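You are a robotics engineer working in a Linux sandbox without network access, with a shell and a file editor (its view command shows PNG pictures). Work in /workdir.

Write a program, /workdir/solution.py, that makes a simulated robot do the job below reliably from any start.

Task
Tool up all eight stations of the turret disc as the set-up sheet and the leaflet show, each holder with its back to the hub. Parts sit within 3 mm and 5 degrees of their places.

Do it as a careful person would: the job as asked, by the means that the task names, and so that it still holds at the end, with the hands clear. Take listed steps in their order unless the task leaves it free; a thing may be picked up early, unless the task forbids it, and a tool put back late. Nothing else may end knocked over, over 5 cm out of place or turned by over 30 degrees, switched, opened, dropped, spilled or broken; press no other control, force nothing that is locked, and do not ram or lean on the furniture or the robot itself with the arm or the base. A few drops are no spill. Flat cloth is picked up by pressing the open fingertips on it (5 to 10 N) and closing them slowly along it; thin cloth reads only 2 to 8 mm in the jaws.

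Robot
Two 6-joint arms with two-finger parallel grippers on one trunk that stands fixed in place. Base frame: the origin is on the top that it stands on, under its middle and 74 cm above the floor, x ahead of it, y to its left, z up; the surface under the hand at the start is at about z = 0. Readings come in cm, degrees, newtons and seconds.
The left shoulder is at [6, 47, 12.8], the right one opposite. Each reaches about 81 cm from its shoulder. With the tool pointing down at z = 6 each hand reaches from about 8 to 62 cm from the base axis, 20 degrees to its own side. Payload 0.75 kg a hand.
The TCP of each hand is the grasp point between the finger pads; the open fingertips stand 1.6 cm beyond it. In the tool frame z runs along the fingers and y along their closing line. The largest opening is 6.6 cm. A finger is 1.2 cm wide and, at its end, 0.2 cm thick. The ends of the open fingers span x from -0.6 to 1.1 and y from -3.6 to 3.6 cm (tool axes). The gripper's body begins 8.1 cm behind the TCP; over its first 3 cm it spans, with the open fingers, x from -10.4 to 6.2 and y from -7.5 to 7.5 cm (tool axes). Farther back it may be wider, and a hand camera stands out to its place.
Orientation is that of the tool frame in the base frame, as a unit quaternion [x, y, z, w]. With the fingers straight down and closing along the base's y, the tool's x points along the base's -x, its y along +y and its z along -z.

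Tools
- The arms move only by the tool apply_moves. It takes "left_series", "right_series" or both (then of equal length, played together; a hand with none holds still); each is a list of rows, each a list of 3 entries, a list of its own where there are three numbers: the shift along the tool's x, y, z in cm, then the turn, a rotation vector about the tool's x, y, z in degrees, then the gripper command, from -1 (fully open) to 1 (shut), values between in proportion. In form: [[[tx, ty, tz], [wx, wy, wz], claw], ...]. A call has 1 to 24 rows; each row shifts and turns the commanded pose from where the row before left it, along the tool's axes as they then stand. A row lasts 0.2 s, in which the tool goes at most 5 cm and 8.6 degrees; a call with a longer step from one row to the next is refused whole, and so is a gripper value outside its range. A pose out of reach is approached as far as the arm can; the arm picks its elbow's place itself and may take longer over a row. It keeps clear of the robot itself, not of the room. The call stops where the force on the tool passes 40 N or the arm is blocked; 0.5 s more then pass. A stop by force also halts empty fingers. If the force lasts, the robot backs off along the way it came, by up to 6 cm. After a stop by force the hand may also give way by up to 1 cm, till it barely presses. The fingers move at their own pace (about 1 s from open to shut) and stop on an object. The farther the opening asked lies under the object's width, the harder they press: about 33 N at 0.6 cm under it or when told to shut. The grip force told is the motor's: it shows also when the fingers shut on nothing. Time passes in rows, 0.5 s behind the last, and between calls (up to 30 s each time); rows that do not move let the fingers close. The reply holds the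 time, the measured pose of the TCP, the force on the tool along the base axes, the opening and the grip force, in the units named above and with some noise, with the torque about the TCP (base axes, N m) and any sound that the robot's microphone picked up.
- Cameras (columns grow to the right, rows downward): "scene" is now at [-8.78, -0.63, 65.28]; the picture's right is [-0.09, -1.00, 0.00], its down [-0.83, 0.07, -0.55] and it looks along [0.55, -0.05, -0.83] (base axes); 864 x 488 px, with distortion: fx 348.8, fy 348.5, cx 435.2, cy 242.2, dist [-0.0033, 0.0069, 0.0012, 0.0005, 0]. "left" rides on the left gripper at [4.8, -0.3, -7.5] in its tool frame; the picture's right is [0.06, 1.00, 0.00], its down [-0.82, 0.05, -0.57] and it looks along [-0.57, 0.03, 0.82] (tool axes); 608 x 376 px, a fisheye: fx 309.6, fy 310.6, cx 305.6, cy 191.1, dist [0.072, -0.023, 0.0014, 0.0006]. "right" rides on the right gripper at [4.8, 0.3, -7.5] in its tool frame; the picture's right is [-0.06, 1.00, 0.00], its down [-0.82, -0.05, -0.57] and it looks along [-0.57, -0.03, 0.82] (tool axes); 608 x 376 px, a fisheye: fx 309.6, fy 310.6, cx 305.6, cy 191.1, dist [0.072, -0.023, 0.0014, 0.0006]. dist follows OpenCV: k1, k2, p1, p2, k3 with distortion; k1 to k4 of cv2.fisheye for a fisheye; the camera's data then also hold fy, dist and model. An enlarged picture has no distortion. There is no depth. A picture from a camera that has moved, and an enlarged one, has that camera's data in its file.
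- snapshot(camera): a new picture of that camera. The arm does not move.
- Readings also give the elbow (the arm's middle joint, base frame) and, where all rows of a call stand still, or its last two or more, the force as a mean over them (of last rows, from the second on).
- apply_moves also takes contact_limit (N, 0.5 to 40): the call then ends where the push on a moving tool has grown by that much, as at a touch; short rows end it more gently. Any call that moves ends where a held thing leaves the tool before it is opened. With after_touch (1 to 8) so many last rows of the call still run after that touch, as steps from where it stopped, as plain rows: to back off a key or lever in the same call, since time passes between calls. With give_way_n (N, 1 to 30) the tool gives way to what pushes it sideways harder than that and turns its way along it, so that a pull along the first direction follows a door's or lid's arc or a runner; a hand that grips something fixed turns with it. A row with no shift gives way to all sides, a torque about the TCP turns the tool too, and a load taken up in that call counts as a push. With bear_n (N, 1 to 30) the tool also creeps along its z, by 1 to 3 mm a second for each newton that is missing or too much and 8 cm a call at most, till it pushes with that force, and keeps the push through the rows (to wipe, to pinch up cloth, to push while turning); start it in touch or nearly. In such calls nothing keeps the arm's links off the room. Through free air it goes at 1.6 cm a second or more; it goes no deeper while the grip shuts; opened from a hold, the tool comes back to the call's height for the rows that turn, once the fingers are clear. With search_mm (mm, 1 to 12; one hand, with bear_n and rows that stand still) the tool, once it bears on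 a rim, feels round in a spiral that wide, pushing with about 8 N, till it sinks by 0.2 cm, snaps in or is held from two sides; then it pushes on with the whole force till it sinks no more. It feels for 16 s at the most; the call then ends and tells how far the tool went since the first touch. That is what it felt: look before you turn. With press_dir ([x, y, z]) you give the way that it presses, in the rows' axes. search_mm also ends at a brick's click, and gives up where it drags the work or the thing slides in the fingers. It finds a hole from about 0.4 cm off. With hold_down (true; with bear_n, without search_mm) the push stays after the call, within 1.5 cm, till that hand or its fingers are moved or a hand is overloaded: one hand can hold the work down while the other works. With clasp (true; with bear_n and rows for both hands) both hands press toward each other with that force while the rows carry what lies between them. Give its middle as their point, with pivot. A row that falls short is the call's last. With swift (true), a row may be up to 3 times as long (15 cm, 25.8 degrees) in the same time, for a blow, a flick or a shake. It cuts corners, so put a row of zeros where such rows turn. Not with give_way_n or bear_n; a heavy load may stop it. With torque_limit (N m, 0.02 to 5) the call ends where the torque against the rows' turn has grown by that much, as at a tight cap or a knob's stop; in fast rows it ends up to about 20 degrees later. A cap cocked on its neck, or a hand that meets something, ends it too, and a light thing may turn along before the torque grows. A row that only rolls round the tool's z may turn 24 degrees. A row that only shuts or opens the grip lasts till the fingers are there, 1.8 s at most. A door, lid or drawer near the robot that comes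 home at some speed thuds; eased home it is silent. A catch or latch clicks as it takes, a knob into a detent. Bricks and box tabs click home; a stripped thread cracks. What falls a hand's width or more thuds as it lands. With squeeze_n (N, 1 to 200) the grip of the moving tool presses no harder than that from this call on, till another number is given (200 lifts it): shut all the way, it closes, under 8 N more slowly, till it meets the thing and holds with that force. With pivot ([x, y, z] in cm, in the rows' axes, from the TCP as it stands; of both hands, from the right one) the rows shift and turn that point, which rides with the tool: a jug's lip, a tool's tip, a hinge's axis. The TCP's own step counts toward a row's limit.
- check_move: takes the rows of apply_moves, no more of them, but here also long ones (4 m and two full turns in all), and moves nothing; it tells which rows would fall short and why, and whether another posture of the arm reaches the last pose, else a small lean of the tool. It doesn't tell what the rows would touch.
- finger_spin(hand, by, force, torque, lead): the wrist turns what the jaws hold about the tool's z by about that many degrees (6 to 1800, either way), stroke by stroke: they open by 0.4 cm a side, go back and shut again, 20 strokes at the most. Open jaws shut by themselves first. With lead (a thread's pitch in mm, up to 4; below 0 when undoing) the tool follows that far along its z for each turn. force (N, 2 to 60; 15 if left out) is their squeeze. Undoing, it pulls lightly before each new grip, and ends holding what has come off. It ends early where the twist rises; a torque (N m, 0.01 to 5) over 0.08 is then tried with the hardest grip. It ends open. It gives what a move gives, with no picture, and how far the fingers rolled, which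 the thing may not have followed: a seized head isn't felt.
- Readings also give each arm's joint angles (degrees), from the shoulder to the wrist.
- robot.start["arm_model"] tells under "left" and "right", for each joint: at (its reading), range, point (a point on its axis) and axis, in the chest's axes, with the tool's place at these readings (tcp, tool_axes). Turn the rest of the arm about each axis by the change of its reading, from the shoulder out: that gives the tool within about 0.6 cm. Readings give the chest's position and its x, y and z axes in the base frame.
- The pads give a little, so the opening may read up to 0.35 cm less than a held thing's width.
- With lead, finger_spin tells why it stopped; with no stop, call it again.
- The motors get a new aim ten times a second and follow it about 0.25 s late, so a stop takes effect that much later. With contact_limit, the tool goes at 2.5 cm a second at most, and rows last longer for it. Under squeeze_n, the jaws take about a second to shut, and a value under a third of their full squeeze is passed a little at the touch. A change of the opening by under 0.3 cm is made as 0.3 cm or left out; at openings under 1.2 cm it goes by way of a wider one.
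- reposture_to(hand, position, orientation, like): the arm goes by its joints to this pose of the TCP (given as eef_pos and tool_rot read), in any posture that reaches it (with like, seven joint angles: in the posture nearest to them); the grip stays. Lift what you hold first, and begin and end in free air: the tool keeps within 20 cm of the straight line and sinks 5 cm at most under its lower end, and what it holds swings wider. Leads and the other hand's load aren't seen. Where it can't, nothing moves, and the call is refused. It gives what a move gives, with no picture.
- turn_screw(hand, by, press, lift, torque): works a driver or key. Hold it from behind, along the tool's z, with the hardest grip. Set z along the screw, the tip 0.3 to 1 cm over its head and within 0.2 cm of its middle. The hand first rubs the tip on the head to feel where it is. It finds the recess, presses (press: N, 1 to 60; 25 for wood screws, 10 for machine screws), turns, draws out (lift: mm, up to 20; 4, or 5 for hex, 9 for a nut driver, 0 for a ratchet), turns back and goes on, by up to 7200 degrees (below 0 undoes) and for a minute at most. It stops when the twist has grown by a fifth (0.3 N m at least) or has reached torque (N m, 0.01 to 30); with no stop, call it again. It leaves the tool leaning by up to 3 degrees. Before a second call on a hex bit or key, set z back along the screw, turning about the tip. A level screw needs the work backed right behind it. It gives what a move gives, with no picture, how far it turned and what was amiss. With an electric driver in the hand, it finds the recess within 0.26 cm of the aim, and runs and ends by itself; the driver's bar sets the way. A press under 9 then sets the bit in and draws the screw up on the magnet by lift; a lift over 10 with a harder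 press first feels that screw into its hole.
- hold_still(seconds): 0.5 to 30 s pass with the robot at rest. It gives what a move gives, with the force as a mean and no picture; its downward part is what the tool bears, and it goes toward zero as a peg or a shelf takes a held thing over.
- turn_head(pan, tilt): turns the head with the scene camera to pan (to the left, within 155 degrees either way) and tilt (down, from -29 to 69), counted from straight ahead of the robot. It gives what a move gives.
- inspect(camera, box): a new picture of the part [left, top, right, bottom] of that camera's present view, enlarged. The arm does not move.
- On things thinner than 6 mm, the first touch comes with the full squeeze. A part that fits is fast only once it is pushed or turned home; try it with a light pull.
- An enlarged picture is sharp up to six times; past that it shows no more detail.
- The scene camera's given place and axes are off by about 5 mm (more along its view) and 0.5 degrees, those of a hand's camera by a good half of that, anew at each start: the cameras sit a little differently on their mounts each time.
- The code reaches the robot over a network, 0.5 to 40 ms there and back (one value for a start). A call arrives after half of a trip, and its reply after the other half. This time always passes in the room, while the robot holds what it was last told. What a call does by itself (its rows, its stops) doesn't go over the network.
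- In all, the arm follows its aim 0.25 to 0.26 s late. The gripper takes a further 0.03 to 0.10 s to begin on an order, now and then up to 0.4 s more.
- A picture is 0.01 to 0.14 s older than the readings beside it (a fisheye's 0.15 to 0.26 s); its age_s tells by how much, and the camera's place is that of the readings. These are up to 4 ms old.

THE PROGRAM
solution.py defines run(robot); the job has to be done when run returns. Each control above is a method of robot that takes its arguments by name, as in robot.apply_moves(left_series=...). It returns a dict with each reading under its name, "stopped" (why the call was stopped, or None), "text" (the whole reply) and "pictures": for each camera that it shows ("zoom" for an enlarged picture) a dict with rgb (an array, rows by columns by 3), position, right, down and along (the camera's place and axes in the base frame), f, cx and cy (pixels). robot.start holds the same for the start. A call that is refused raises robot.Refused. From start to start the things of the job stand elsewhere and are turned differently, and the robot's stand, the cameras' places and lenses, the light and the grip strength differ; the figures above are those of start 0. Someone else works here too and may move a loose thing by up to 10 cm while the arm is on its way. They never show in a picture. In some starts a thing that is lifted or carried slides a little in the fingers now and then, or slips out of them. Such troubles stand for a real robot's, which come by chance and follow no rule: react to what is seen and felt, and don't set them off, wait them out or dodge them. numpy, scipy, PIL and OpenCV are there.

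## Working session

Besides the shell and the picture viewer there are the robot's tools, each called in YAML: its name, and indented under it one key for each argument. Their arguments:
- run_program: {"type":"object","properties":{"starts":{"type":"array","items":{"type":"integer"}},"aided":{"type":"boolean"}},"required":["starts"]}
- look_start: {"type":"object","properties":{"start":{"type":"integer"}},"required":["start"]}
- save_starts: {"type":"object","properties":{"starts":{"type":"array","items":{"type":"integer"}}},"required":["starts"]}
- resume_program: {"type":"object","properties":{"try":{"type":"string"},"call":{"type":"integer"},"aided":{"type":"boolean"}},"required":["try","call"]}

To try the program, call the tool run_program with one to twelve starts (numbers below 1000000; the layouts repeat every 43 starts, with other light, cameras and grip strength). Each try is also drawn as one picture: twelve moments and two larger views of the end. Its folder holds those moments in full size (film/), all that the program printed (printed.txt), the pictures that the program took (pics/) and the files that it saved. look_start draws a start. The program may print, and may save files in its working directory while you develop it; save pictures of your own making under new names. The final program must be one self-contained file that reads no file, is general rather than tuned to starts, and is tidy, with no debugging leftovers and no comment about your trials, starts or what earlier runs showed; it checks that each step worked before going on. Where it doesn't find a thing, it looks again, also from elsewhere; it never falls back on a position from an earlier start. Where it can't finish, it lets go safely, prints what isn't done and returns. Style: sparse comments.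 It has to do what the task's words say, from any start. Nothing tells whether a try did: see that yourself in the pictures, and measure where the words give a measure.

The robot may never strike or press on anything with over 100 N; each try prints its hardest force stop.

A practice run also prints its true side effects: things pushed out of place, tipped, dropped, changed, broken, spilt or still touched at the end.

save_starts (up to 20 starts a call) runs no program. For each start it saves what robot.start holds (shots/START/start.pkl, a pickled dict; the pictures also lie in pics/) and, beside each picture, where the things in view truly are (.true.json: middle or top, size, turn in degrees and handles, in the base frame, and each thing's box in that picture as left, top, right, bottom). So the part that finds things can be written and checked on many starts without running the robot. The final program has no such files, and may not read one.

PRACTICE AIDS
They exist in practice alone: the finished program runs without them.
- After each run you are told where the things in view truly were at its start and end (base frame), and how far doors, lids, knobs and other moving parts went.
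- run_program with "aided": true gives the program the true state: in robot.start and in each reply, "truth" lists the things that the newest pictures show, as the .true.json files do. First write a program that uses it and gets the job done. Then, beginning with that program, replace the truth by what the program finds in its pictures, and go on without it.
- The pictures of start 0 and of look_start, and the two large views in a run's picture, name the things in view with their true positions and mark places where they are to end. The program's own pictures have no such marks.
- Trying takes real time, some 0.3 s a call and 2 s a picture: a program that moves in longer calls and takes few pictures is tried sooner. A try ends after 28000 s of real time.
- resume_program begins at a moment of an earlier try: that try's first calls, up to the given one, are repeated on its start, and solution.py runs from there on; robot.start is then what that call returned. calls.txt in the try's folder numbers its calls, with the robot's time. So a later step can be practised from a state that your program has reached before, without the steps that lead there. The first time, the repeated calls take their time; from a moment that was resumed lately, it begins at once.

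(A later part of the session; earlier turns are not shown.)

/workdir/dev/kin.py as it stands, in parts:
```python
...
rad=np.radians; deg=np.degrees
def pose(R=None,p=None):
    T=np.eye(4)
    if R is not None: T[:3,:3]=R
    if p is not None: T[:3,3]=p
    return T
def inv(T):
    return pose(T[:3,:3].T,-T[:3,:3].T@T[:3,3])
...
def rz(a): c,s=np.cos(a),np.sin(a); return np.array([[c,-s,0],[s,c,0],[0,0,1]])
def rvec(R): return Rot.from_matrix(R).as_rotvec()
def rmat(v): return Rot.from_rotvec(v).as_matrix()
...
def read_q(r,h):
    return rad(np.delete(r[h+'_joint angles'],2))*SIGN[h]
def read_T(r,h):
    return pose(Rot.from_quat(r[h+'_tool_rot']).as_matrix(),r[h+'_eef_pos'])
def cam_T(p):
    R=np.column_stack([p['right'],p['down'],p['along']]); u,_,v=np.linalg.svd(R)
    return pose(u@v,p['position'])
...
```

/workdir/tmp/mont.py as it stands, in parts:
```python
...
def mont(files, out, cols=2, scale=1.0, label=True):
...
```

```bash
cd /workdir/dev; cat > vis.py <<'E'
from kin import *
import cv2
from scipy.spatial import ConvexHull
def move(T,P): return P@T[:3,:3].T+T[:3,3]
def twist(d): return pose(rmat(d[3:]),d[:3])
def hull(P):
    e=ConvexHull(P).equations
    return e[np.unique(e.round(4),axis=0,return_index=True)[1]]
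class Shape:
    def __init__(s,step=0.3,fast=False):
        s.step=step; s.solids=[]; s.corners=[]; s.drums=[]; s.P=np.zeros((0,3)); s.D=np.zeros((0,3)); s.Q=np.zeros((0,3)); s.tags=[]; s.fast=fast
    def add(s,P,D,lift=0,tag=''):
        s.P=np.vstack([s.P,P]); s.D=np.vstack([s.D,D]); s.Q=np.vstack([s.Q,P+lift]); s.tags+=[tag]*len(P)
    def solid(s,P):
        s.corners.append(np.array(P,float))
        if not s.fast: s.solids.append(hull(P))
    def line(s,a,b,tag='',n=None):
        a,b=np.array(a,float),np.array(b,float); L=np.linalg.norm(b-a); n=n or max(2,int(L/s.step))
        s.add(a+np.outer((np.arange(n)+.5)/n,b-a),np.tile((b-a)/L,(n,1)),0,tag)
    def loop(s,P,tag='',n=None):
        for a,b in zip(P,np.roll(P,1,0)): s.line(a,b,tag,n)
    def ring(s,c,r,axis=2,sunk=0,tag='',n=None):
        n=n or max(8,int(2*np.pi*r/s.step)); a=2*np.pi*(np.arange(n)+.5)/n
        u,v,w=np.roll(np.eye(3),-axis-1,0)
        s.add(c+r*(np.outer(np.cos(a),u)+np.outer(np.sin(a),v))-sunk*w,np.outer(-np.sin(a),u)+np.outer(np.cos(a),v),sunk*w,tag)
    def prism(s,xy,z0,z1,tag='',n=None,foot=True):
        lo,hi=(np.c_[xy,np.full(len(xy),z)] for z in (z0,z1))
        s.solid(np.vstack([lo,hi])); s.loop(hi,tag,n)
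        if foot: s.loop(lo,tag+'lo',n)
        for a,b in zip(lo,hi): s.line(a,b,tag+'v',n and 4)
    def box(s,x0,x1,y0,y1,z0,z1,**kw): s.prism(np.array([[x0,y0],[x1,y0],[x1,y1],[x0,y1]]),z0,z1,**kw)
    def drum(s,r,z0,z1,tag='',n=None,rings=(1,1),c=(0,0)):
        a=np.arange(16)*np.pi/8
        s.solid([[c[0]+r*np.cos(t),c[1]+r*np.sin(t),z] for t in a for z in (z0,z1)])
        s.drums.append((np.array(c),r,z0,z1,n or max(2,int((z1-z0)/s.step))))
        for z,k in zip((z0,z1),rings):
            if k: s.ring([*c,z],r,tag=tag,n=n and 4*n)
    def edges(s,eye):
        P,D,Q=[s.P],[s.D],[s.Q]
        for c,r,z0,z1,n in s.drums:
            e=eye[:2]-c; d=np.hypot(*e); a=np.arctan2(e[1],e[0]); b=np.arccos(min(1,r/d))
            for t in (a-b,a+b):
                X=np.c_[np.tile(c+r*np.array([np.cos(t),np.sin(t)]),(n,1)),z0+(z1-z0)*(np.arange(n)+.5)/n]
                P.append(X); Q.append(X); D.append(np.tile([0,0,1.],(n,1)))
        return np.vstack(P),np.vstack(D),np.vstack(Q)
def hidden(solids,eye,P,grow=-0.02):
    out=np.zeros(len(P),bool)
    for e in solids:
        a=e[:,:3]@eye+e[:,3]-grow; b=(P-eye)@e[:,:3].T
        with np.errstate(divide='ignore',invalid='ignore'): t=-a/b
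        out|=np.where(b<0,t,0).max(1).clip(0)<np.where(b>=0,t,1).min(1).clip(None,1)
    return out
class View:
    def __init__(s,p,T=None):
        s.rgb=p['rgb']; s.f=p['f']; s.c=np.array([p['cx'],p['cy']]); s.T=cam_T(p) if T is None else T
        s.img=cv2.GaussianBlur(40*np.log(s.rgb.astype(np.float32)+25),(0,0),0.8)
        s.size=np.array(s.rgb.shape[1::-1]); s.blockers=[]
    def project(s,P,T=None):
        X=move(inv(s.T) if T is None else inv(s.T)@T,P)
        return X[:,:2]/np.maximum(X[:,2:],0.5)*s.f+s.c
    def seen(s,shape,T,idx=False):
        eye=move(inv(T),s.T[:3,3]); P,D,Q=shape.edges(eye)
        u=s.project(P,T); k=np.flatnonzero(((u>3)&(u<s.size-4)).all(1))
        k=k[~hidden(shape.solids,eye,Q[k])]
        for sol,B,g in s.blockers:
            k=k[~hidden(sol,move(inv(B),s.T[:3,3]),move(inv(B)@T,P[k]),g)]
        t=s.project(P[k]+0.01*D[k],T)-u[k]; t/=np.linalg.norm(t,axis=1,keepdims=True)+1e-9
        return (k if idx else P[k]),u[k],np.c_[-t[:,1],t[:,0]]
    def probe(s,u,n,reach):
        o=np.arange(-reach-2,reach+3,dtype=np.float32); t=np.c_[n[:,1],-n[:,0]]; prof=0
        for k in (-1.5,0,1.5):
            m=((u+k*t)[:,None]+n[:,None]*o[None,:,None]).astype(np.float32)
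            prof=prof+cv2.remap(s.img,m,None,cv2.INTER_LINEAR,borderMode=cv2.BORDER_REPLICATE)/3
        g=np.linalg.norm(prof[:,2:]-prof[:,:-2],axis=2)/2
        a,b,c=g[:,:-2],g[:,1:-1],g[:,2:]
        peak=(b>a)&(b>=c)&(b>1.0)
        sc=np.where(peak,b/(b+3)*np.exp(-0.5*(o[2:-2]/(0.6*reach))**2),0)
        j=sc.argmax(1); i=np.arange(len(u)); a,b,c=a[i,j],b[i,j],c[i,j]
        return o[2:-2][j]+0.5*(a-c)/np.minimum(a-2*b+c,-1e-6).clip(None,-1e-6)*peak[i,j],np.where(peak[i,j],b/(b+3),0)
    def draw(s,shape,T,im=None,col=(0,255,0),k=1):
        if im is None: im=cv2.resize(s.rgb[:,:,::-1].copy(),None,fx=k,fy=k,interpolation=cv2.INTER_CUBIC)
        for x,y in s.seen(shape,T)[1]: cv2.circle(im,(int(round((x+.5)*k-.5)),int(round((y+.5)*k-.5))),1 if k>1 else 0,col,-1)
        return im
def fit(v,shape,T0,F,sig,reaches=(16,10,6,4,3),start=None):
    """Pose of a shape from its edges; the prior is about T0, with spreads sig in the frame F."""
    d=np.zeros(6) if start is None else start.copy(); L=np.diag(1/np.array(sig)**2); B=inv(F)@T0
    for reach in reaches:
        P,u,n=v.seen(shape,F@twist(d)@B)
        if len(P)<8: return T0,0,L
        off,w0=v.probe(u,n,reach); goal=(u*n).sum(1)+off; X=move(B,P)
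        for it in range(3):
            A=inv(v.T)@F; Y=X@rmat(d[3:]).T; Z=move(A,Y+d[:3]); z=Z[:,2:]
            r=goal-((Z[:,:2]/z*v.f+v.c)*n).sum(1)
            g=np.c_[n/z,-(n*Z[:,:2]).sum(1,keepdims=True)/z**2]*v.f@A[:3,:3]
            J=np.c_[g,np.cross(Y,g)]; c=max(0.7,reach/(2.5+it)); w=w0/(1+(r/c)**2)**2/max(1,c)**2*0.25
            H=J.T@(J*w[:,None])+L; d=d+np.linalg.solve(H,J.T@(w*r)-L@d)
    return F@twist(d)@B,float((w0*np.exp(-0.5*(r/1.0)**2)).mean()),H
E
cat > geo_fix.py <<'E'
from vis import *
import pickle,sys
sys.path.insert(0,'../tmp'); from mont import mont
np.set_printoptions(precision=3,suppress=True,linewidth=160)
def octa(a): 
    t=(np.arange(8)+.5)*np.pi/4; return a/np.cos(np.pi/8)*np.c_[np.cos(t),np.sin(t)]
G=dict(top=7.0,bot=3.0,ap=12.8,hr=9.4,hole=0.97,hap=7.55,hz=7.8,sr=2.6,srr=0.43,sz=7.9,tri0=-1.45,tri1=0.9,tri2=1.17,
  lx0=-12.5,lx1=8.5,ly0=19.5,ly1=38.5,lz=3.5,lhx=-2,lhy0=25,lhy1=34.5,lhole=0.97,rx0=-9.5,rx1=3.5,ry0=-43,ry1=-19,rz=3.5,px=10,py=10,pz=1.2)
def fixture(g,fast=False):
    s=Shape(0.5,fast); g=type('G',(),g)
    s.prism(octa(g.ap),g.bot,g.top,'disc',14); s.prism(octa(g.hap),g.top,g.hz,'hub',10)
    for k in range(8):
        e=np.array([np.cos(k*np.pi/4),np.sin(k*np.pi/4),0])
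        s.ring(e*g.hr+[0,0,g.top],g.hole,tag='hole',n=16); s.ring(e*g.sr+[0,0,g.sz],g.srr,tag='screw',n=8)
    s.loop(np.array([[g.tri0,0,g.hz+.02],[g.tri1,g.tri2,g.hz+.02],[g.tri1,-g.tri2,g.hz+.02]]),'tri',5)
    s.box(g.lx0,g.lx1,g.ly0,g.ly1,0,g.lz,tag='L',n=24); s.box(g.rx0,g.rx1,g.ry0,g.ry1,0,g.rz,tag='R',n=24)
    s.box(-g.px,g.px,-g.py,g.py,0,g.pz,tag='plate',n=24)
    for x in (-7,0,7):
        for y in (g.lhy0,g.lhy1): s.ring([g.lhx+x,y,g.lz],g.lhole,tag='lhole',n=16)
    for x,r in ((-6.5,0.97),(0.5,1.17)):
        for y in (-22,-28): s.ring([x,y,g.rz],r,tag='rhole',n=16)
    return s
def coarse(v,S,T,rng=70):
    best=None
    gx=cv2.Sobel(v.img,cv2.CV_32F,1,0)/8; gy=cv2.Sobel(v.img,cv2.CV_32F,0,1)/8
    resp=[]
    for k in range(8):
        a=k*np.pi/8; m=np.linalg.norm(gx*np.cos(a)+gy*np.sin(a),axis=2); o=np.linalg.norm(-gx*np.sin(a)+gy*np.cos(a),axis=2)
        m=np.maximum(m-o,0); m=cv2.dilate(m/(m+3),np.ones((7,7))); resp.append(cv2.copyMakeBorder(cv2.GaussianBlur(m,(0,0),2),rng,rng,rng,rng,0))
    resp=np.array(resp); o=np.arange(-rng,rng+1,4); T0=v.T
    for roll in range(-6,7,2):
      for dz in (-1.5,0,1.5):
        v.T=T0@pose(rz(rad(roll)),[0,0,dz]); P,u,n=v.seen(S,T); b=np.round(np.arctan2(n[:,1],n[:,0])/np.pi*8).astype(int)%8; u=u.round().astype(int)+rng
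        sc=resp[b[:,None,None],u[:,1,None,None]+o[:,None],u[:,0,None,None]+o].mean(0); j,i=np.unravel_index(sc.argmax(),sc.shape)
        if best is None or sc.max()>best[0]:
            c=u.mean(0)-rng; a=np.r_[(c-v.c)/v.f,1]; bb=np.r_[(c+[o[i],o[j]]-v.c)/v.f,1]; a/=np.linalg.norm(a); bb/=np.linalg.norm(bb)
            best=(sc.max(),v.T@pose(rmat(np.cross(bb,a))))
    v.T=best[1]; return best[0]
def locate(v,S,T,**kw):
    A,sc,H=fit(v,S,T,v.T,[2,2,2,.1,.1,.1],**kw); v.T=T@inv(A)@v.T; return sc
if __name__=='__main__':
    L=pickle.load(open('../runs/007_start0/log.pkl','rb')); W=pose(None,[32,-5,0]); S=fixture(G)
    idx=[i for i,p in enumerate(L) if p['tag'][:4] in('disc','rack')]; V={}
    for i in idx:
        v=V[i]=View(L[i]); c=coarse(v,S,W); sc=locate(v,S,W); E=inv(cam_T(L[i]))@v.T
        print(i,L[i]['cam'],round(c,2),round(sc,2),E[:3,3],deg(rvec(E[:3,:3])))
    pickle.dump({i:V[i].T for i in V},open('../tmp/cams7.pkl','wb'))
    mont([V[i].draw(S,W) for i in [13,14,15,22,36,40,50,66,68]],'../tmp/a.png',3,0.8)
E
time python3 geo_fix.py
```

```text
13 scene 0.79 0.62 [0.286 0.725 0.103] [0.681 0.349 0.068]
14 scene 0.67 0.5 [0.244 0.474 0.097] [0.472 0.379 0.014]
15 scene 0.73 0.58 [0.243 0.37  0.262] [0.403 0.415 0.091]
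16 left 0.71 0.59 [ 0.941  0.121 -0.651] [ 3.149 -1.994  5.469]
17 left 0.58 0.59 [ 1.149  0.288 -0.406] [ 3.765 -1.979  7.168]
18 left 0.6 0.57 [ 0.931  0.207 -0.669] [ 3.867 -2.451  5.669]
19 left 0.59 0.58 [ 1.082  0.128 -0.85 ] [ 4.513 -4.299  5.854]
20 left 0.55 0.55 [ 0.964  0.173 -0.812] [ 4.555 -5.439  5.267]
21 left 0.6 0.55 [ 0.553  0.024 -0.993] [ 3.709 -4.674  3.578]
22 left 0.57 0.51 [ 0.733 -0.413 -0.361] [ 3.297 -7.07   5.036]
23 left 0.58 0.52 [ 0.586 -0.439 -0.246] [ 1.616 -7.863  4.48 ]
24 left 0.36 0.13 [-0.659 -0.321 -1.392] [-1.273 -4.326  0.341]
25 left 0.62 0.56 [0.013 0.123 0.064] [-1.905 -5.422  2.758]
26 left 0.32 0.13 [-0.209  0.239 -0.119] [-1.917 -5.175 -1.572]
27 left 0.61 0.54 [0.196 0.206 0.15 ] [-3.034 -4.899  3.064]
28 left 0.68 0.56 [0.386 0.198 0.297] [-4.652 -3.703  5.515]
29 left 0.68 0.56 [0.381 0.214 0.273] [-4.85  -4.016  6.092]
30 left 0.64 0.55 [0.559 0.397 0.216] [-4.479 -2.472  5.491]
31 left 0.66 0.54 [0.52  0.285 0.256] [-4.809 -2.605  6.597]
32 left 0.6 0.63 [0.891 0.175 0.737] [-3.33  -1.793  7.884]
33 left 0.56 0.5 [0.703 0.458 0.384] [-1.201 -0.151  6.591]
34 left 0.55 0.61 [1.073 0.322 0.398] [-1.66  -0.972  8.027]
35 left 0.72 0.54 [0.817 0.41  0.079] [ 0.014 -0.484  5.044]
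36 left 0.58 0.22 [0.821 0.219 1.143] [-4.712 -4.241  5.511]
37 left 0.62 0.54 [0.498 0.003 0.392] [-5.239 -3.671  6.627]
38 left 0.54 0.21 [-0.509 -0.388 -1.452] [-1.726 -4.755  4.446]
39 left 0.48 0.29 [ 0.054  0.417 -0.552] [ 3.102 -7.402  3.306]
40 left 0.43 0.2 [-0.908 -0.182 -1.209] [ 2.446 -4.351  2.   ]
41 left 0.53 0.29 [ 0.456  0.609 -0.445] [ 4.551 -0.164  5.15 ]
45 right 0.62 0.53 [ 1.393 -0.124 -0.451] [-1.93  -3.447  5.903]
46 right 0.68 0.6 [ 1.436 -0.082 -0.257] [-2.041 -3.333  5.987]
47 right 0.55 0.54 [ 1.225 -0.286 -0.727] [-1.885 -2.846  5.627]
48 right 0.6 0.52 [ 1.301 -0.286 -0.493] [-1.785 -2.801  5.952]
49 right 0.57 0.54 [ 1.397 -0.178 -0.53 ] [-1.756 -3.149  6.462]
50 right 0.56 0.5 [ 0.742  0.049 -0.923] [-1.168 -2.418  6.4  ]
51 right 0.59 0.48 [ 0.481 -0.263 -0.943] [-0.853 -1.219  6.052]
52 right 0.6 0.51 [ 0.571  0.153 -0.944] [-0.453 -2.172  6.533]
53 right 0.68 0.57 [ 0.478  0.047 -0.888] [-0.052 -1.645  5.909]
54 right 0.53 0.46 [ 0.514  0.326 -0.725] [ 0.763 -3.002  6.863]
55 right 0.56 0.47 [ 0.454  0.26  -0.671] [ 1.081 -3.398  6.737]
56 right 0.55 0.53 [ 0.108  0.526 -0.755] [ 1.307 -2.585  5.618]
57 right 0.64 0.56 [ 0.261  0.424 -0.665] [ 1.271 -3.071  5.567]
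58 right 0.61 0.56 [ 0.386  0.426 -0.386] [ 1.541 -3.93   5.444]
59 right 0.57 0.54 [ 0.335  0.895 -0.538] [ 1.223 -3.621  4.75 ]
60 right 0.58 0.52 [ 1.091  0.59  -1.121] [ 1.187 -4.297  5.227]
61 right 0.54 0.52 [ 1.257  0.528 -0.94 ] [ 0.827 -4.821  5.742]
62 right 0.58 0.58 [ 0.872  1.044 -0.546] [ 0.853 -4.696  4.693]
63 right 0.54 0.52 [ 1.234  0.675 -0.753] [ 0.49  -5.07   5.317]
64 right 0.64 0.57 [ 1.243  0.915 -0.293] [-0.294 -4.616  4.152]
65 right 0.62 0.5 [ 0.996  0.736 -0.544] [ 1.736 -4.532  5.061]
66 right 0.62 0.51 [ 1.083  0.657 -0.662] [ 2.146 -4.126  5.444]
67 right 0.58 0.5 [ 0.601  0.605 -0.455] [ 1.749 -3.479  5.715]
68 right 0.55 0.37 [ 0.731  0.324 -0.519] [ 0.765 -2.521  6.519]
69 right 0.47 0.31 [ 0.641  0.202 -0.508] [-0.224 -2.203  7.066]
70 right 0.56 0.42 [ 1.335 -0.094 -0.279] [-1.962 -4.581  6.186]
real	0m20.362s
user	0m18.089s
sys	0m2.316s
```

```bash
cd /workdir/dev; cat > ba.py <<'E'
from vis import *
def bundle(build,G,free,items,rounds=(8,6,4,3,3),fixed=None):
    """items: list of [view, T(object in world), F(prior frame), sig]; refines G and every T."""
    G=dict(G)
    for reach in rounds:
        S=build(G); S0=build(G,True); dS=[build({**G,k:G[k]+0.01},True) for k in free]
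        Hs=np.eye(len(free))*1.0; gs=np.zeros(len(free)); scs=[]
        for it in items:
            v,T0,F,sig=it[:4]
            T,sc,_=fit(v,S,T0,F,sig,reaches=(reach,reach)); it[1]=T; scs.append(sc)
            k,u,n=v.seen(S,T,True); off,w0=v.probe(u,n,reach); eye=move(inv(T),v.T[:3,3]); P=S0.edges(eye)[0][k]
            Js=np.array([((v.project(d.edges(eye)[0][k],T)-u)*n).sum(1)/0.01 for d in dS]).T
            Jp=np.array([((v.project(P,F@twist(e*1e-4)@inv(F)@T)-u)*n).sum(1)/1e-4 for e in np.eye(6)]).T
            c=max(0.8,reach/3); w=w0/(1+(off/c)**2)**2
            A=Jp.T@(Jp*w[:,None])+np.diag(1/np.array(sig)**2); B=Js.T@(Jp*w[:,None])
            Hs+=Js.T@(Js*w[:,None])-B@np.linalg.solve(A,B.T); gs+=Js.T@(w*off)-B@np.linalg.solve(A,Jp.T@(w*off))
        d=np.linalg.solve(Hs,gs)
        for k,x in zip(free,d): G[k]+=x
        print(reach,np.mean(scs).round(3))
    print({k:(round(G[k],3),round(float(s),3)) for k,s in zip(free,np.sqrt(np.diag(np.linalg.inv(Hs))))})
    return G
E
cat > geo_fix2.py <<'E'
from geo_fix import *
from ba import bundle
L=pickle.load(open('../runs/007_start0/log.pkl','rb')); W=pose(None,[32,-5,0]); C=pickle.load(open('../tmp/cams7.pkl','rb'))
idx=[i for i in C if i not in (24,26,36,38,39,40,41,68,69)]
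items=[[View(L[i],C[i]),W,C[i],[2,2,2,.1,.1,.1]] for i in idx]
free=[k for k in G if k not in ('lhy1',)]
G2=bundle(fixture,G,free,items,(10,8,6,4,4,3,3))
S=fixture(G2)
pickle.dump(G2,open('../tmp/G2.pkl','wb'))
mont([it[0].draw(S,it[1]) for it,i in zip(items,idx) if i in [13,14,15,22,37,66]],'../tmp/a.png',2,1)
E
time python3 geo_fix2.py
```

```text
10 0.506
8 0.601
6 0.62
4 0.627
4 0.628
3 0.629
3 0.629
{'top': (np.float64(6.96), 0.009), 'bot': (np.float64(2.913), 0.012), 'ap': (np.float64(12.771), 0.006), 'hr': (np.float64(9.408), 0.004), 'hole': (np.float64(0.956), 0.001), 'hap': (np.float64(7.462), 0.003), 'hz': (np.float64(7.822), 0.009), 'sr': (np.float64(2.602), 0.002), 'srr': (np.float64(0.451), 0.001), 'sz': (np.float64(7.895), 0.009), 'tri0': (np.float64(-1.577), 0.014), 'tri1': (np.float64(0.783), 0.004), 'tri2': (np.float64(1.179), 0.007), 'lx0': (np.float64(-12.474), 0.011), 'lx1': (np.float64(8.5), 0.013), 'ly0': (np.float64(19.501), 0.009), 'ly1': (np.float64(38.486), 0.023), 'lz': (np.float64(3.526), 0.01), 'lhx': (np.float64(-2.002), 0.011), 'lhy0': (np.float64(24.982), 0.014), 'lhole': (np.float64(0.865), 0.006), 'rx0': (np.float64(-9.485), 0.007), 'rx1': (np.float64(3.495), 0.007), 'ry0': (np.float64(-42.972), 0.02), 'ry1': (np.float64(-18.987), 0.006), 'rz': (np.float64(3.565), 0.008), 'px': (np.float64(9.928), 0.009), 'py': (np.float64(9.92), 0.01), 'pz': (np.float64(0.961), 0.02)}
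real	0m3.895s
user	0m3.875s
sys	0m0.216s
```

View /workdir/tmp/a.png

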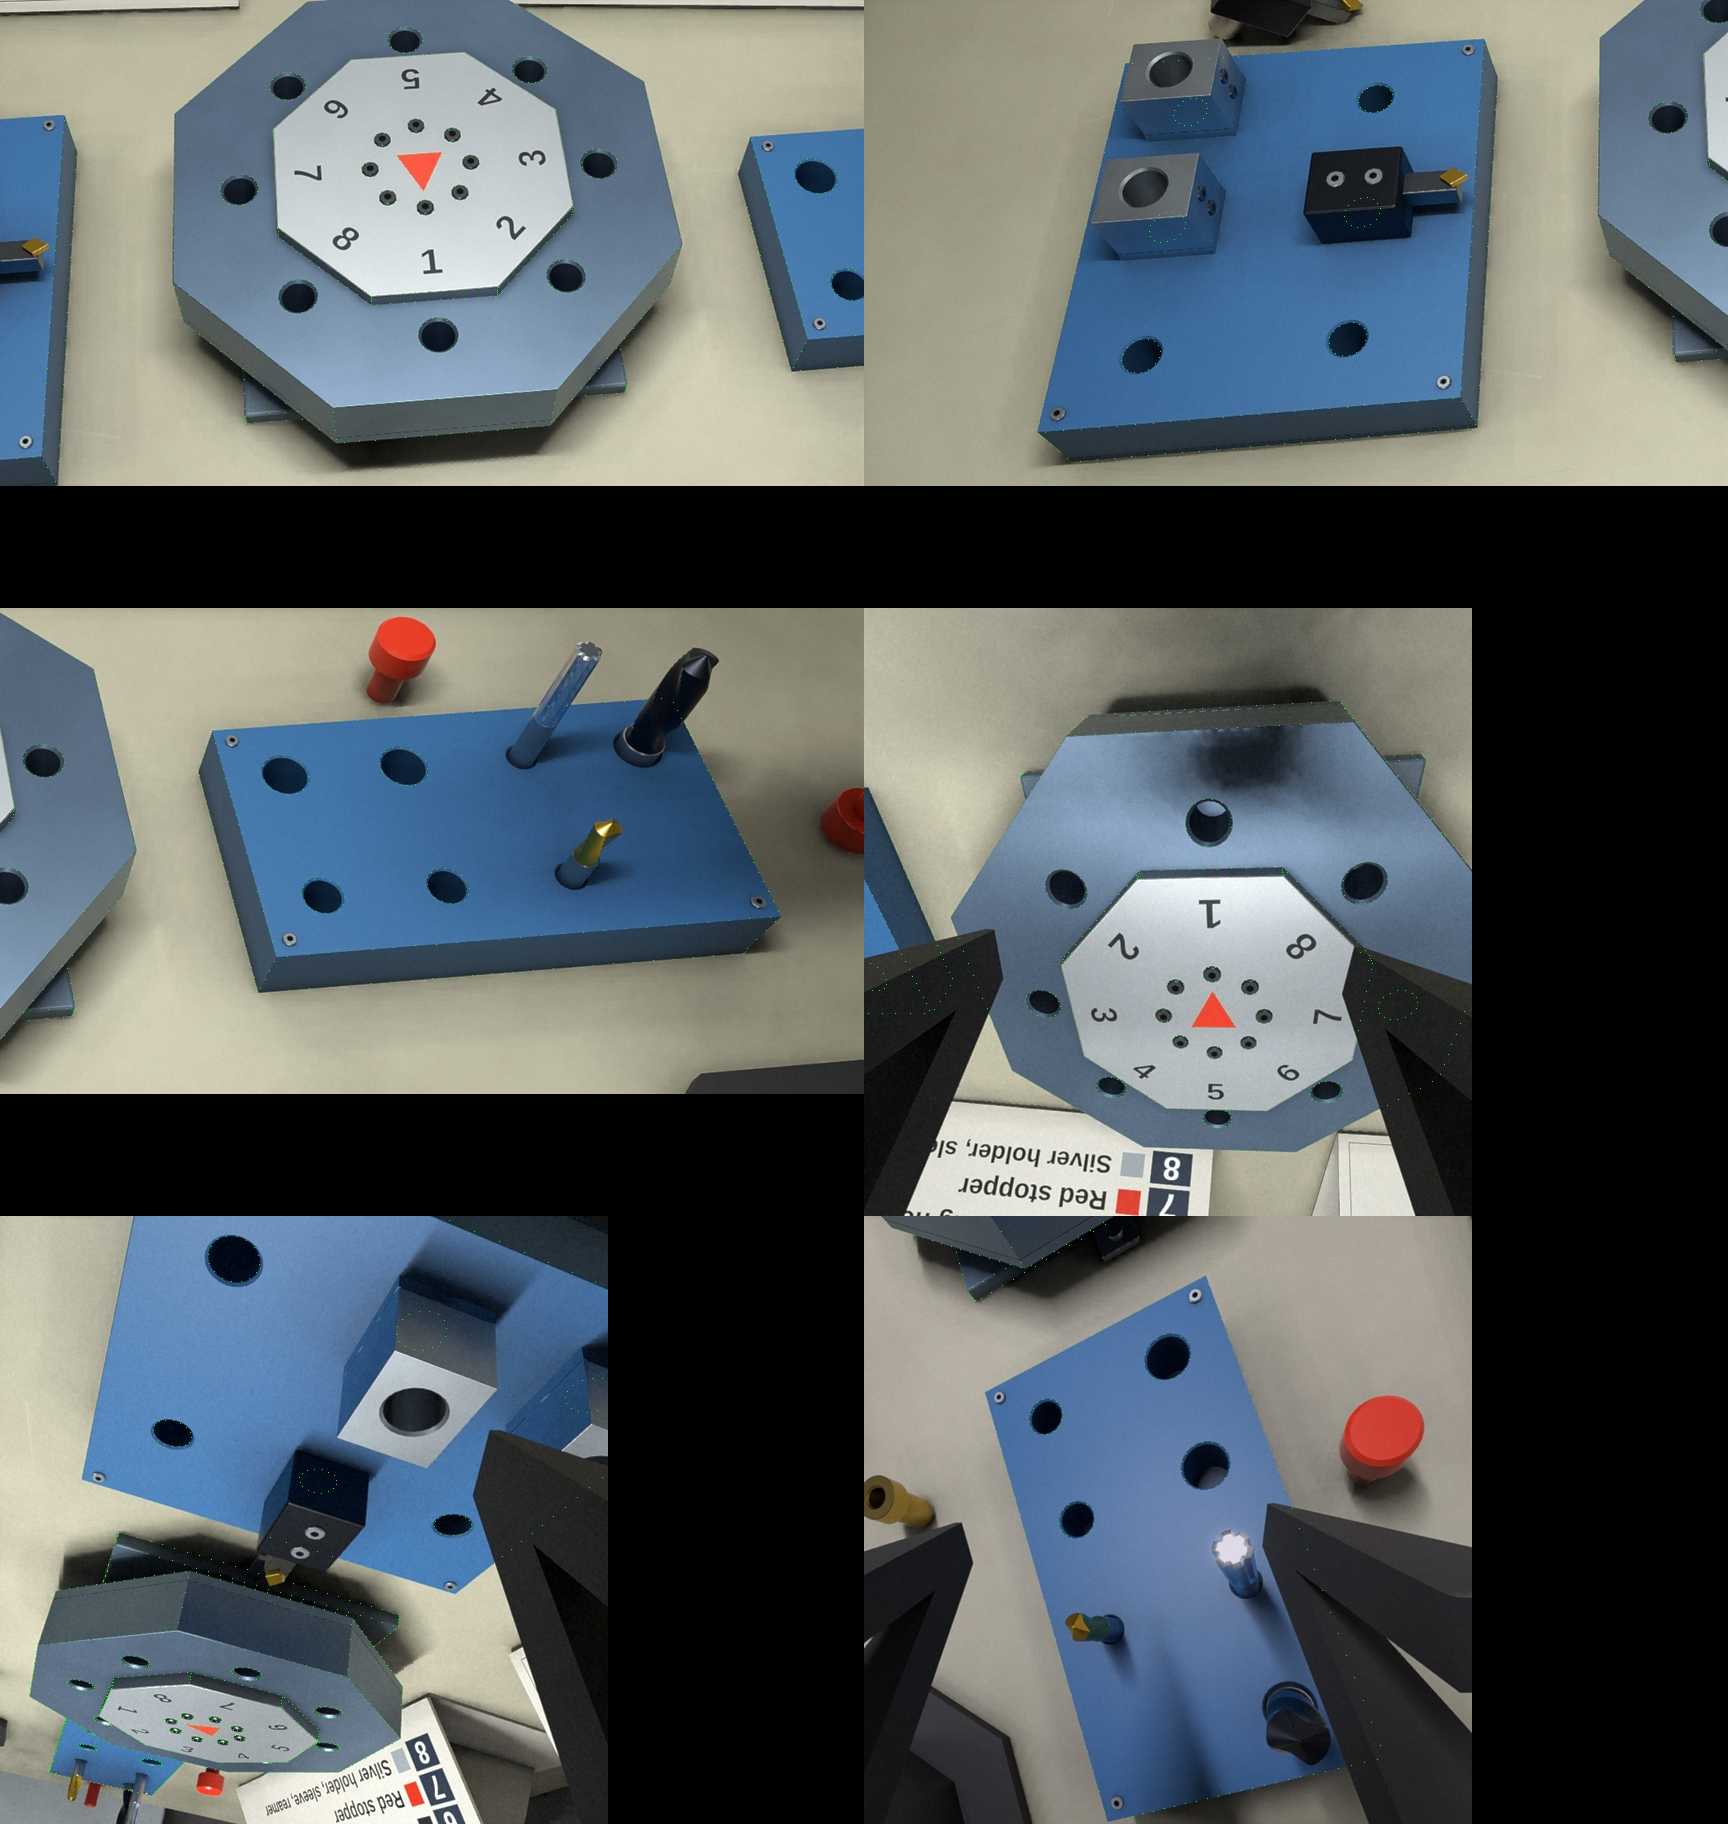

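```bash
cd /workdir/dev; cat > armerr.py <<'E'
from geo_fix import *
L=pickle.load(open('../runs/007_start0/log.pkl','rb')); W=pose(None,[32,-5,0]); C=pickle.load(open('../tmp/cams7.pkl','rb'))
G2=pickle.load(open('../tmp/G2.pkl','rb'))
G2.update(top=7.0,bot=2.95,ap=12.78,hr=9.41,hap=7.465,hz=7.86,sz=7.93,lz=3.58,rz=3.58,lx0=-12.5,ly1=38.5,rx0=-9.5,ry0=-43,ry1=-19,pz=1.0,lhole=.95)
S=fixture(G2)
st=pickle.load(open('../shots/0/start.pkl','rb'))
M={h:inv(read_T(st,h))@cam_T(st['pictures'][h]) for h in SH}
out=[]
np.set_printoptions(precision=2,suppress=True,linewidth=190)
prev=None
for i in C:
    h=L[i]['cam']
    if h=='scene': continue
    v=View(L[i],C[i]); sc=locate(v,S,W)
    if sc<0.4:
        v.T=cam_T(L[i])@prev; coarse(v,S,W,40); sc=locate(v,S,W)
    if sc<0.4: continue
    prev=inv(cam_T(L[i]))@v.T
    q=read_q(L[i]['read'],h); qr=ik(h,cam_T(L[i])@inv(M[h]),q)[0]; qt=ik(h,v.T@inv(M[h]),q); qc=ik(h,L[i]['cmd'][h],q)[0]
    out.append((h,q,qc,v.T,cam_T(L[i])))
    if qt: print(i,h[0],round(sc,2),deg(q).round(),'true-read',deg(qt[0]-q),'read-cmd',deg(q-qc).round(1))
pickle.dump((out,M),open('../tmp/cal7.pkl','wb'))
E
time python3 armerr.py
```

```text
16 l 0.71 [ -60.    4.   88.  -11.   54. -159.] true-read [ 0.32 -1.07  1.44 -3.33 -2.7   7.83] read-cmd [-0.2 -0.2  0.2  0.9  0.1  0.2]
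17 l 0.67 [ -62.   28.   50.   -7.   84. -158.] true-read [ 0.43 -2.07  3.63 -3.67 -4.09  8.06] read-cmd [-0.4  0.1  0.9  1.  -0.2 -0.2]
18 l 0.68 [ -59.   20.   72.  -14.   66. -148.] true-read [ 0.47 -1.39  2.16 -3.53 -3.28  8.08] read-cmd [-0.2  1.5  0.1  0.7  0.1  0.1]
19 l 0.72 [ -49.   19.   58.  -27.   84. -126.] true-read [ 0.52 -1.89  2.84 -3.69 -3.46  8.56] read-cmd [-0.5  1.   0.9  1.3 -0.3 -0.5]
20 l 0.69 [ -48.   28.   54.  -32.   87. -110.] true-read [ 0.7  -2.15  3.63 -4.01 -3.82  9.1 ] read-cmd [-0.3 -0.2  0.8  1.  -0.  -0.2]
21 l 0.66 [ -48.   12.   90.  -41.   57. -110.] true-read [ 0.62 -1.22  1.69 -4.06 -3.    8.56] read-cmd [-0.5  1.1  0.   1.1 -0.1 -0.4]
22 l 0.59 [-77.  39.  32.  10. 104. -76.] true-read [ 0.42 -3.29  6.56 -4.17 -5.48  7.27] read-cmd [ 3.1 -2.7  7.1 -5.2 -5.3 -3.8]
23 l 0.59 [-73.  32.  41.   4. 101. -57.] true-read [ 0.35 -2.53  4.95 -3.67 -4.71  7.77] read-cmd [ 3.1 -1.1  6.3 -4.5 -5.2 -3. ]
24 l 0.61 [-69.   4.  80.   2.  80. -22.] true-read [ 0.24 -1.13  1.82 -3.7  -3.    7.57] read-cmd [ 2.9 -0.2  4.7 -4.1 -4.6 -2. ]
25 l 0.61 [-64.  -3.  99.  -2.  60.  -6.] true-read [ 0.28 -0.9   1.28 -3.45 -2.72  7.48] read-cmd [ 2.2  0.5  4.2 -4.1 -4.5 -1.7]
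26 l 0.69 [-62.  25.  45.  -5. 105.  -3.] true-read [ 0.57 -2.72  4.96 -3.92 -4.78  8.29] read-cmd [ 3.6 -5.8 14.6 -5.  -9.4 -2. ]
27 l 0.6 [-59.   3.  97.  -9.  58.  11.] true-read [ 0.37 -1.03  1.67 -3.66 -3.2   7.9 ] read-cmd [ 2.3  0.3  5.  -4.8 -4.8 -0.4]
28 l 0.62 [-41.   4.  85. -22.  80.  52.] true-read [ 0.87 -1.47  2.42 -4.23 -3.49  8.65] read-cmd [ 3.8 -1.3  9.5 -5.1 -5.8  1.4]
29 l 0.62 [-45.  16.  67. -19.  88.  57.] true-read [ 0.97 -1.89  3.23 -4.4  -3.84  8.87] read-cmd [ 3.7 -3.  11.2 -4.9 -7.2  0.6]
30 l 0.59 [-40.   3.  99. -31.  64.  62.] true-read [ 0.84 -1.19  1.69 -4.37 -3.04  8.81] read-cmd [ 2.7  0.3  7.  -5.6 -4.5  2.2]
31 l 0.6 [-36.  10.  81. -29.  81.  71.] true-read [ 1.04 -1.53  2.66 -4.52 -3.45  9.09] read-cmd [ 3.5 -1.9  9.7 -5.  -5.8  2. ]
32 l 0.75 [-77.  26.  47.  23.  93. 110.] true-read [ 0.77 -1.61  2.99 -4.38 -3.22  7.42] read-cmd [ 7.2 -4.1  9.8 -9.5 -5.5 -8.9]
33 l 0.73 [-74.  13.  81.  20.  62. 122.] true-read [ 0.36 -0.8   1.36 -3.51 -2.44  7.54] read-cmd [ 5.4  0.5  4.7 -7.  -4.5 -6.8]
34 l 0.75 [-72.  17.  58.  15.  84. 127.] true-read [ 0.36 -1.26  2.14 -3.56 -2.84  7.7 ] read-cmd [ 7.6 -4.6 11.3 -8.7 -7.1 -7.5]
35 l 0.64 [-74. -10. 113.  27.  36. 130.] true-read [ 0.12 -0.51  0.73 -2.79 -1.83  6.68] read-cmd [  3.2   0.6   5.3  -1.2  -4.9 -12.3]
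37 l 0.57 [ -5. -34. 130. -20.  86.  64.] true-read [ 2.53 -1.56  1.3  -4.48 -1.65  9.95] read-cmd [ 8.3 -4.9 16.3 -6.7 -3.   0.4]
39 l 0.5 [ 29. -24. 146. -50.  89. -64.] true-read [ 3.13 -0.97  0.86 -3.36 -0.82  9.81] read-cmd [11.4 -1.3 17.7 -0.3 -1.5  6.3]
40 l 0.49 [ 32. -42. 160. -55.  84. -72.] true-read [ 4.41 -0.55  0.22 -2.99  0.8  10.35] read-cmd [13.1 -3.  13.3  1.5  5.6  3.6]
41 l 0.4 [ -28.  -46.  147.  -24.   51. -155.] true-read [ 1.9  -2.35  1.82 -5.27 -1.64  9.62] read-cmd [ 3.2 -4.4 11.8 -8.  -2.2 -2.3]
45 r 0.68 [  66.   18.   64.  -13.   88. -128.] true-read [-1.28 -0.13 -1.    1.67  2.3   5.45] read-cmd [ 0.1  0.2  0.1 -0.1  0.5 -0. ]
46 r 0.71 [  76.    7.   75.  -25.   84. -122.] true-read [-1.2  -0.62 -0.43  1.98  1.89  5.33] read-cmd [-5.1  7.1 -6.3  5.6  2.7 -3.3]
47 r 0.65 [  58.   39.   31.   -5.  112. -112.] true-read [-1.29  1.33 -3.79  1.69  3.73  5.56] read-cmd [-2.8  9.1 -9.6  2.8  5.9 -0.1]
48 r 0.65 [  73.   26.   57.  -22.   97. -105.] true-read [-1.   -0.51 -0.47  1.69  1.86  5.58] read-cmd [-3.6  7.7 -6.5  4.7  3.5 -2.4]
49 r 0.67 [  77.   19.   72.  -27.   87. -104.] true-read [-0.92 -0.6  -0.7   1.86  1.98  5.69] read-cmd [-4.8  8.4 -9.1  6.3  5.3 -3.2]
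50 r 0.57 [ 40.  22.  66.  17.  96. -76.] true-read [-1.4   0.21 -1.22  1.92  2.46  5.96] read-cmd [-2.1  5.7 -2.4  2.4  2.8  3.3]
52 r 0.6 [ 43.  18.  68.  13.  96. -57.] true-read [-1.37  0.18 -1.38  1.88  2.5   5.89] read-cmd [-4.3  7.2 -2.3  4.5  2.5  1.1]
53 r 0.69 [ 48.  32.  30.   6. 125. -44.] true-read [-1.17  2.47 -5.83  2.56  4.53  6.6 ] read-cmd [-5.9  9.  -7.8  6.5  5.   1.7]
54 r 0.51 [ 53. -14. 109.   8.  67.  -6.] true-read [-1.38 -0.48 -0.52  2.23  1.73  5.48] read-cmd [-4.8  5.7 -2.1  5.8  2.6 -0.8]
55 r 0.51 [ 59.  -9. 108.   2.  63.  10.] true-read [-1.03 -0.5  -0.33  1.99  1.55  5.8 ] read-cmd [-5.   4.8 -1.8  7.   2.3 -1.8]
56 r 0.59 [ 54.  41.  32.  11. 121.  26.] true-read [-0.8   1.88 -4.73  1.86  3.46  6.89] read-cmd [-4.7  8.1 -7.2  6.6  4.5  2. ]
57 r 0.63 [ 62.  16.  54.   4. 111.  38.] true-read [-0.92  0.39 -1.86  1.62  1.86  6.18] read-cmd [-7.6  8.3 -6.8  7.4  4.1 -0.8]
58 r 0.61 [74.  6. 77. -7. 92. 59.] true-read [-0.75  0.31 -1.28  1.36  1.68  5.97] read-cmd [-7.3  6.  -5.3  7.7  2.6 -2.8]
60 r 0.61 [ 20.   4. 104.  55.  78.  88.] true-read [-1.66  0.81 -1.73  0.9   2.45  6.46] read-cmd [-1.8  5.6  1.3  1.8 -0.2  2.4]
61 r 0.6 [ 33.  -4. 118.  54.  54. 101.] true-read [-2.1   0.19 -0.86  0.99  2.48  6.19] read-cmd [-1.9  5.6 -0.1  2.6  0.8  2.3]
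62 r 0.7 [ 47.  24.  54.  23.  99. 121.] true-read [-1.39  1.   -2.75  1.5   2.73  6.36] read-cmd [-4.8  6.5 -3.   5.7  2.4  1.7]
63 r 0.67 [ 40.   2.  97.  33.  66. 125.] true-read [-1.86  0.28 -1.37  1.41  2.54  5.85] read-cmd [-3.5  6.3 -1.3  3.6  2.   1.2]Traceback (most recent call last):
  File "/workdir/dev/armerr.py", line 19, in <module>
    q=read_q(L[i]['read'],h); qr=ik(h,cam_T(L[i])@inv(M[h]),q)[0]; qt=ik(h,v.T@inv(M[h]),q); qc=ik(h,L[i]['cmd'][h],q)[0]
                                 ~~~~~~~~~~~~~~~~~~~~~~~~~~~~~^^^
IndexError: list index out of range

real	0m1.969s
user	0m2.033s
sys	0m0.136s
```

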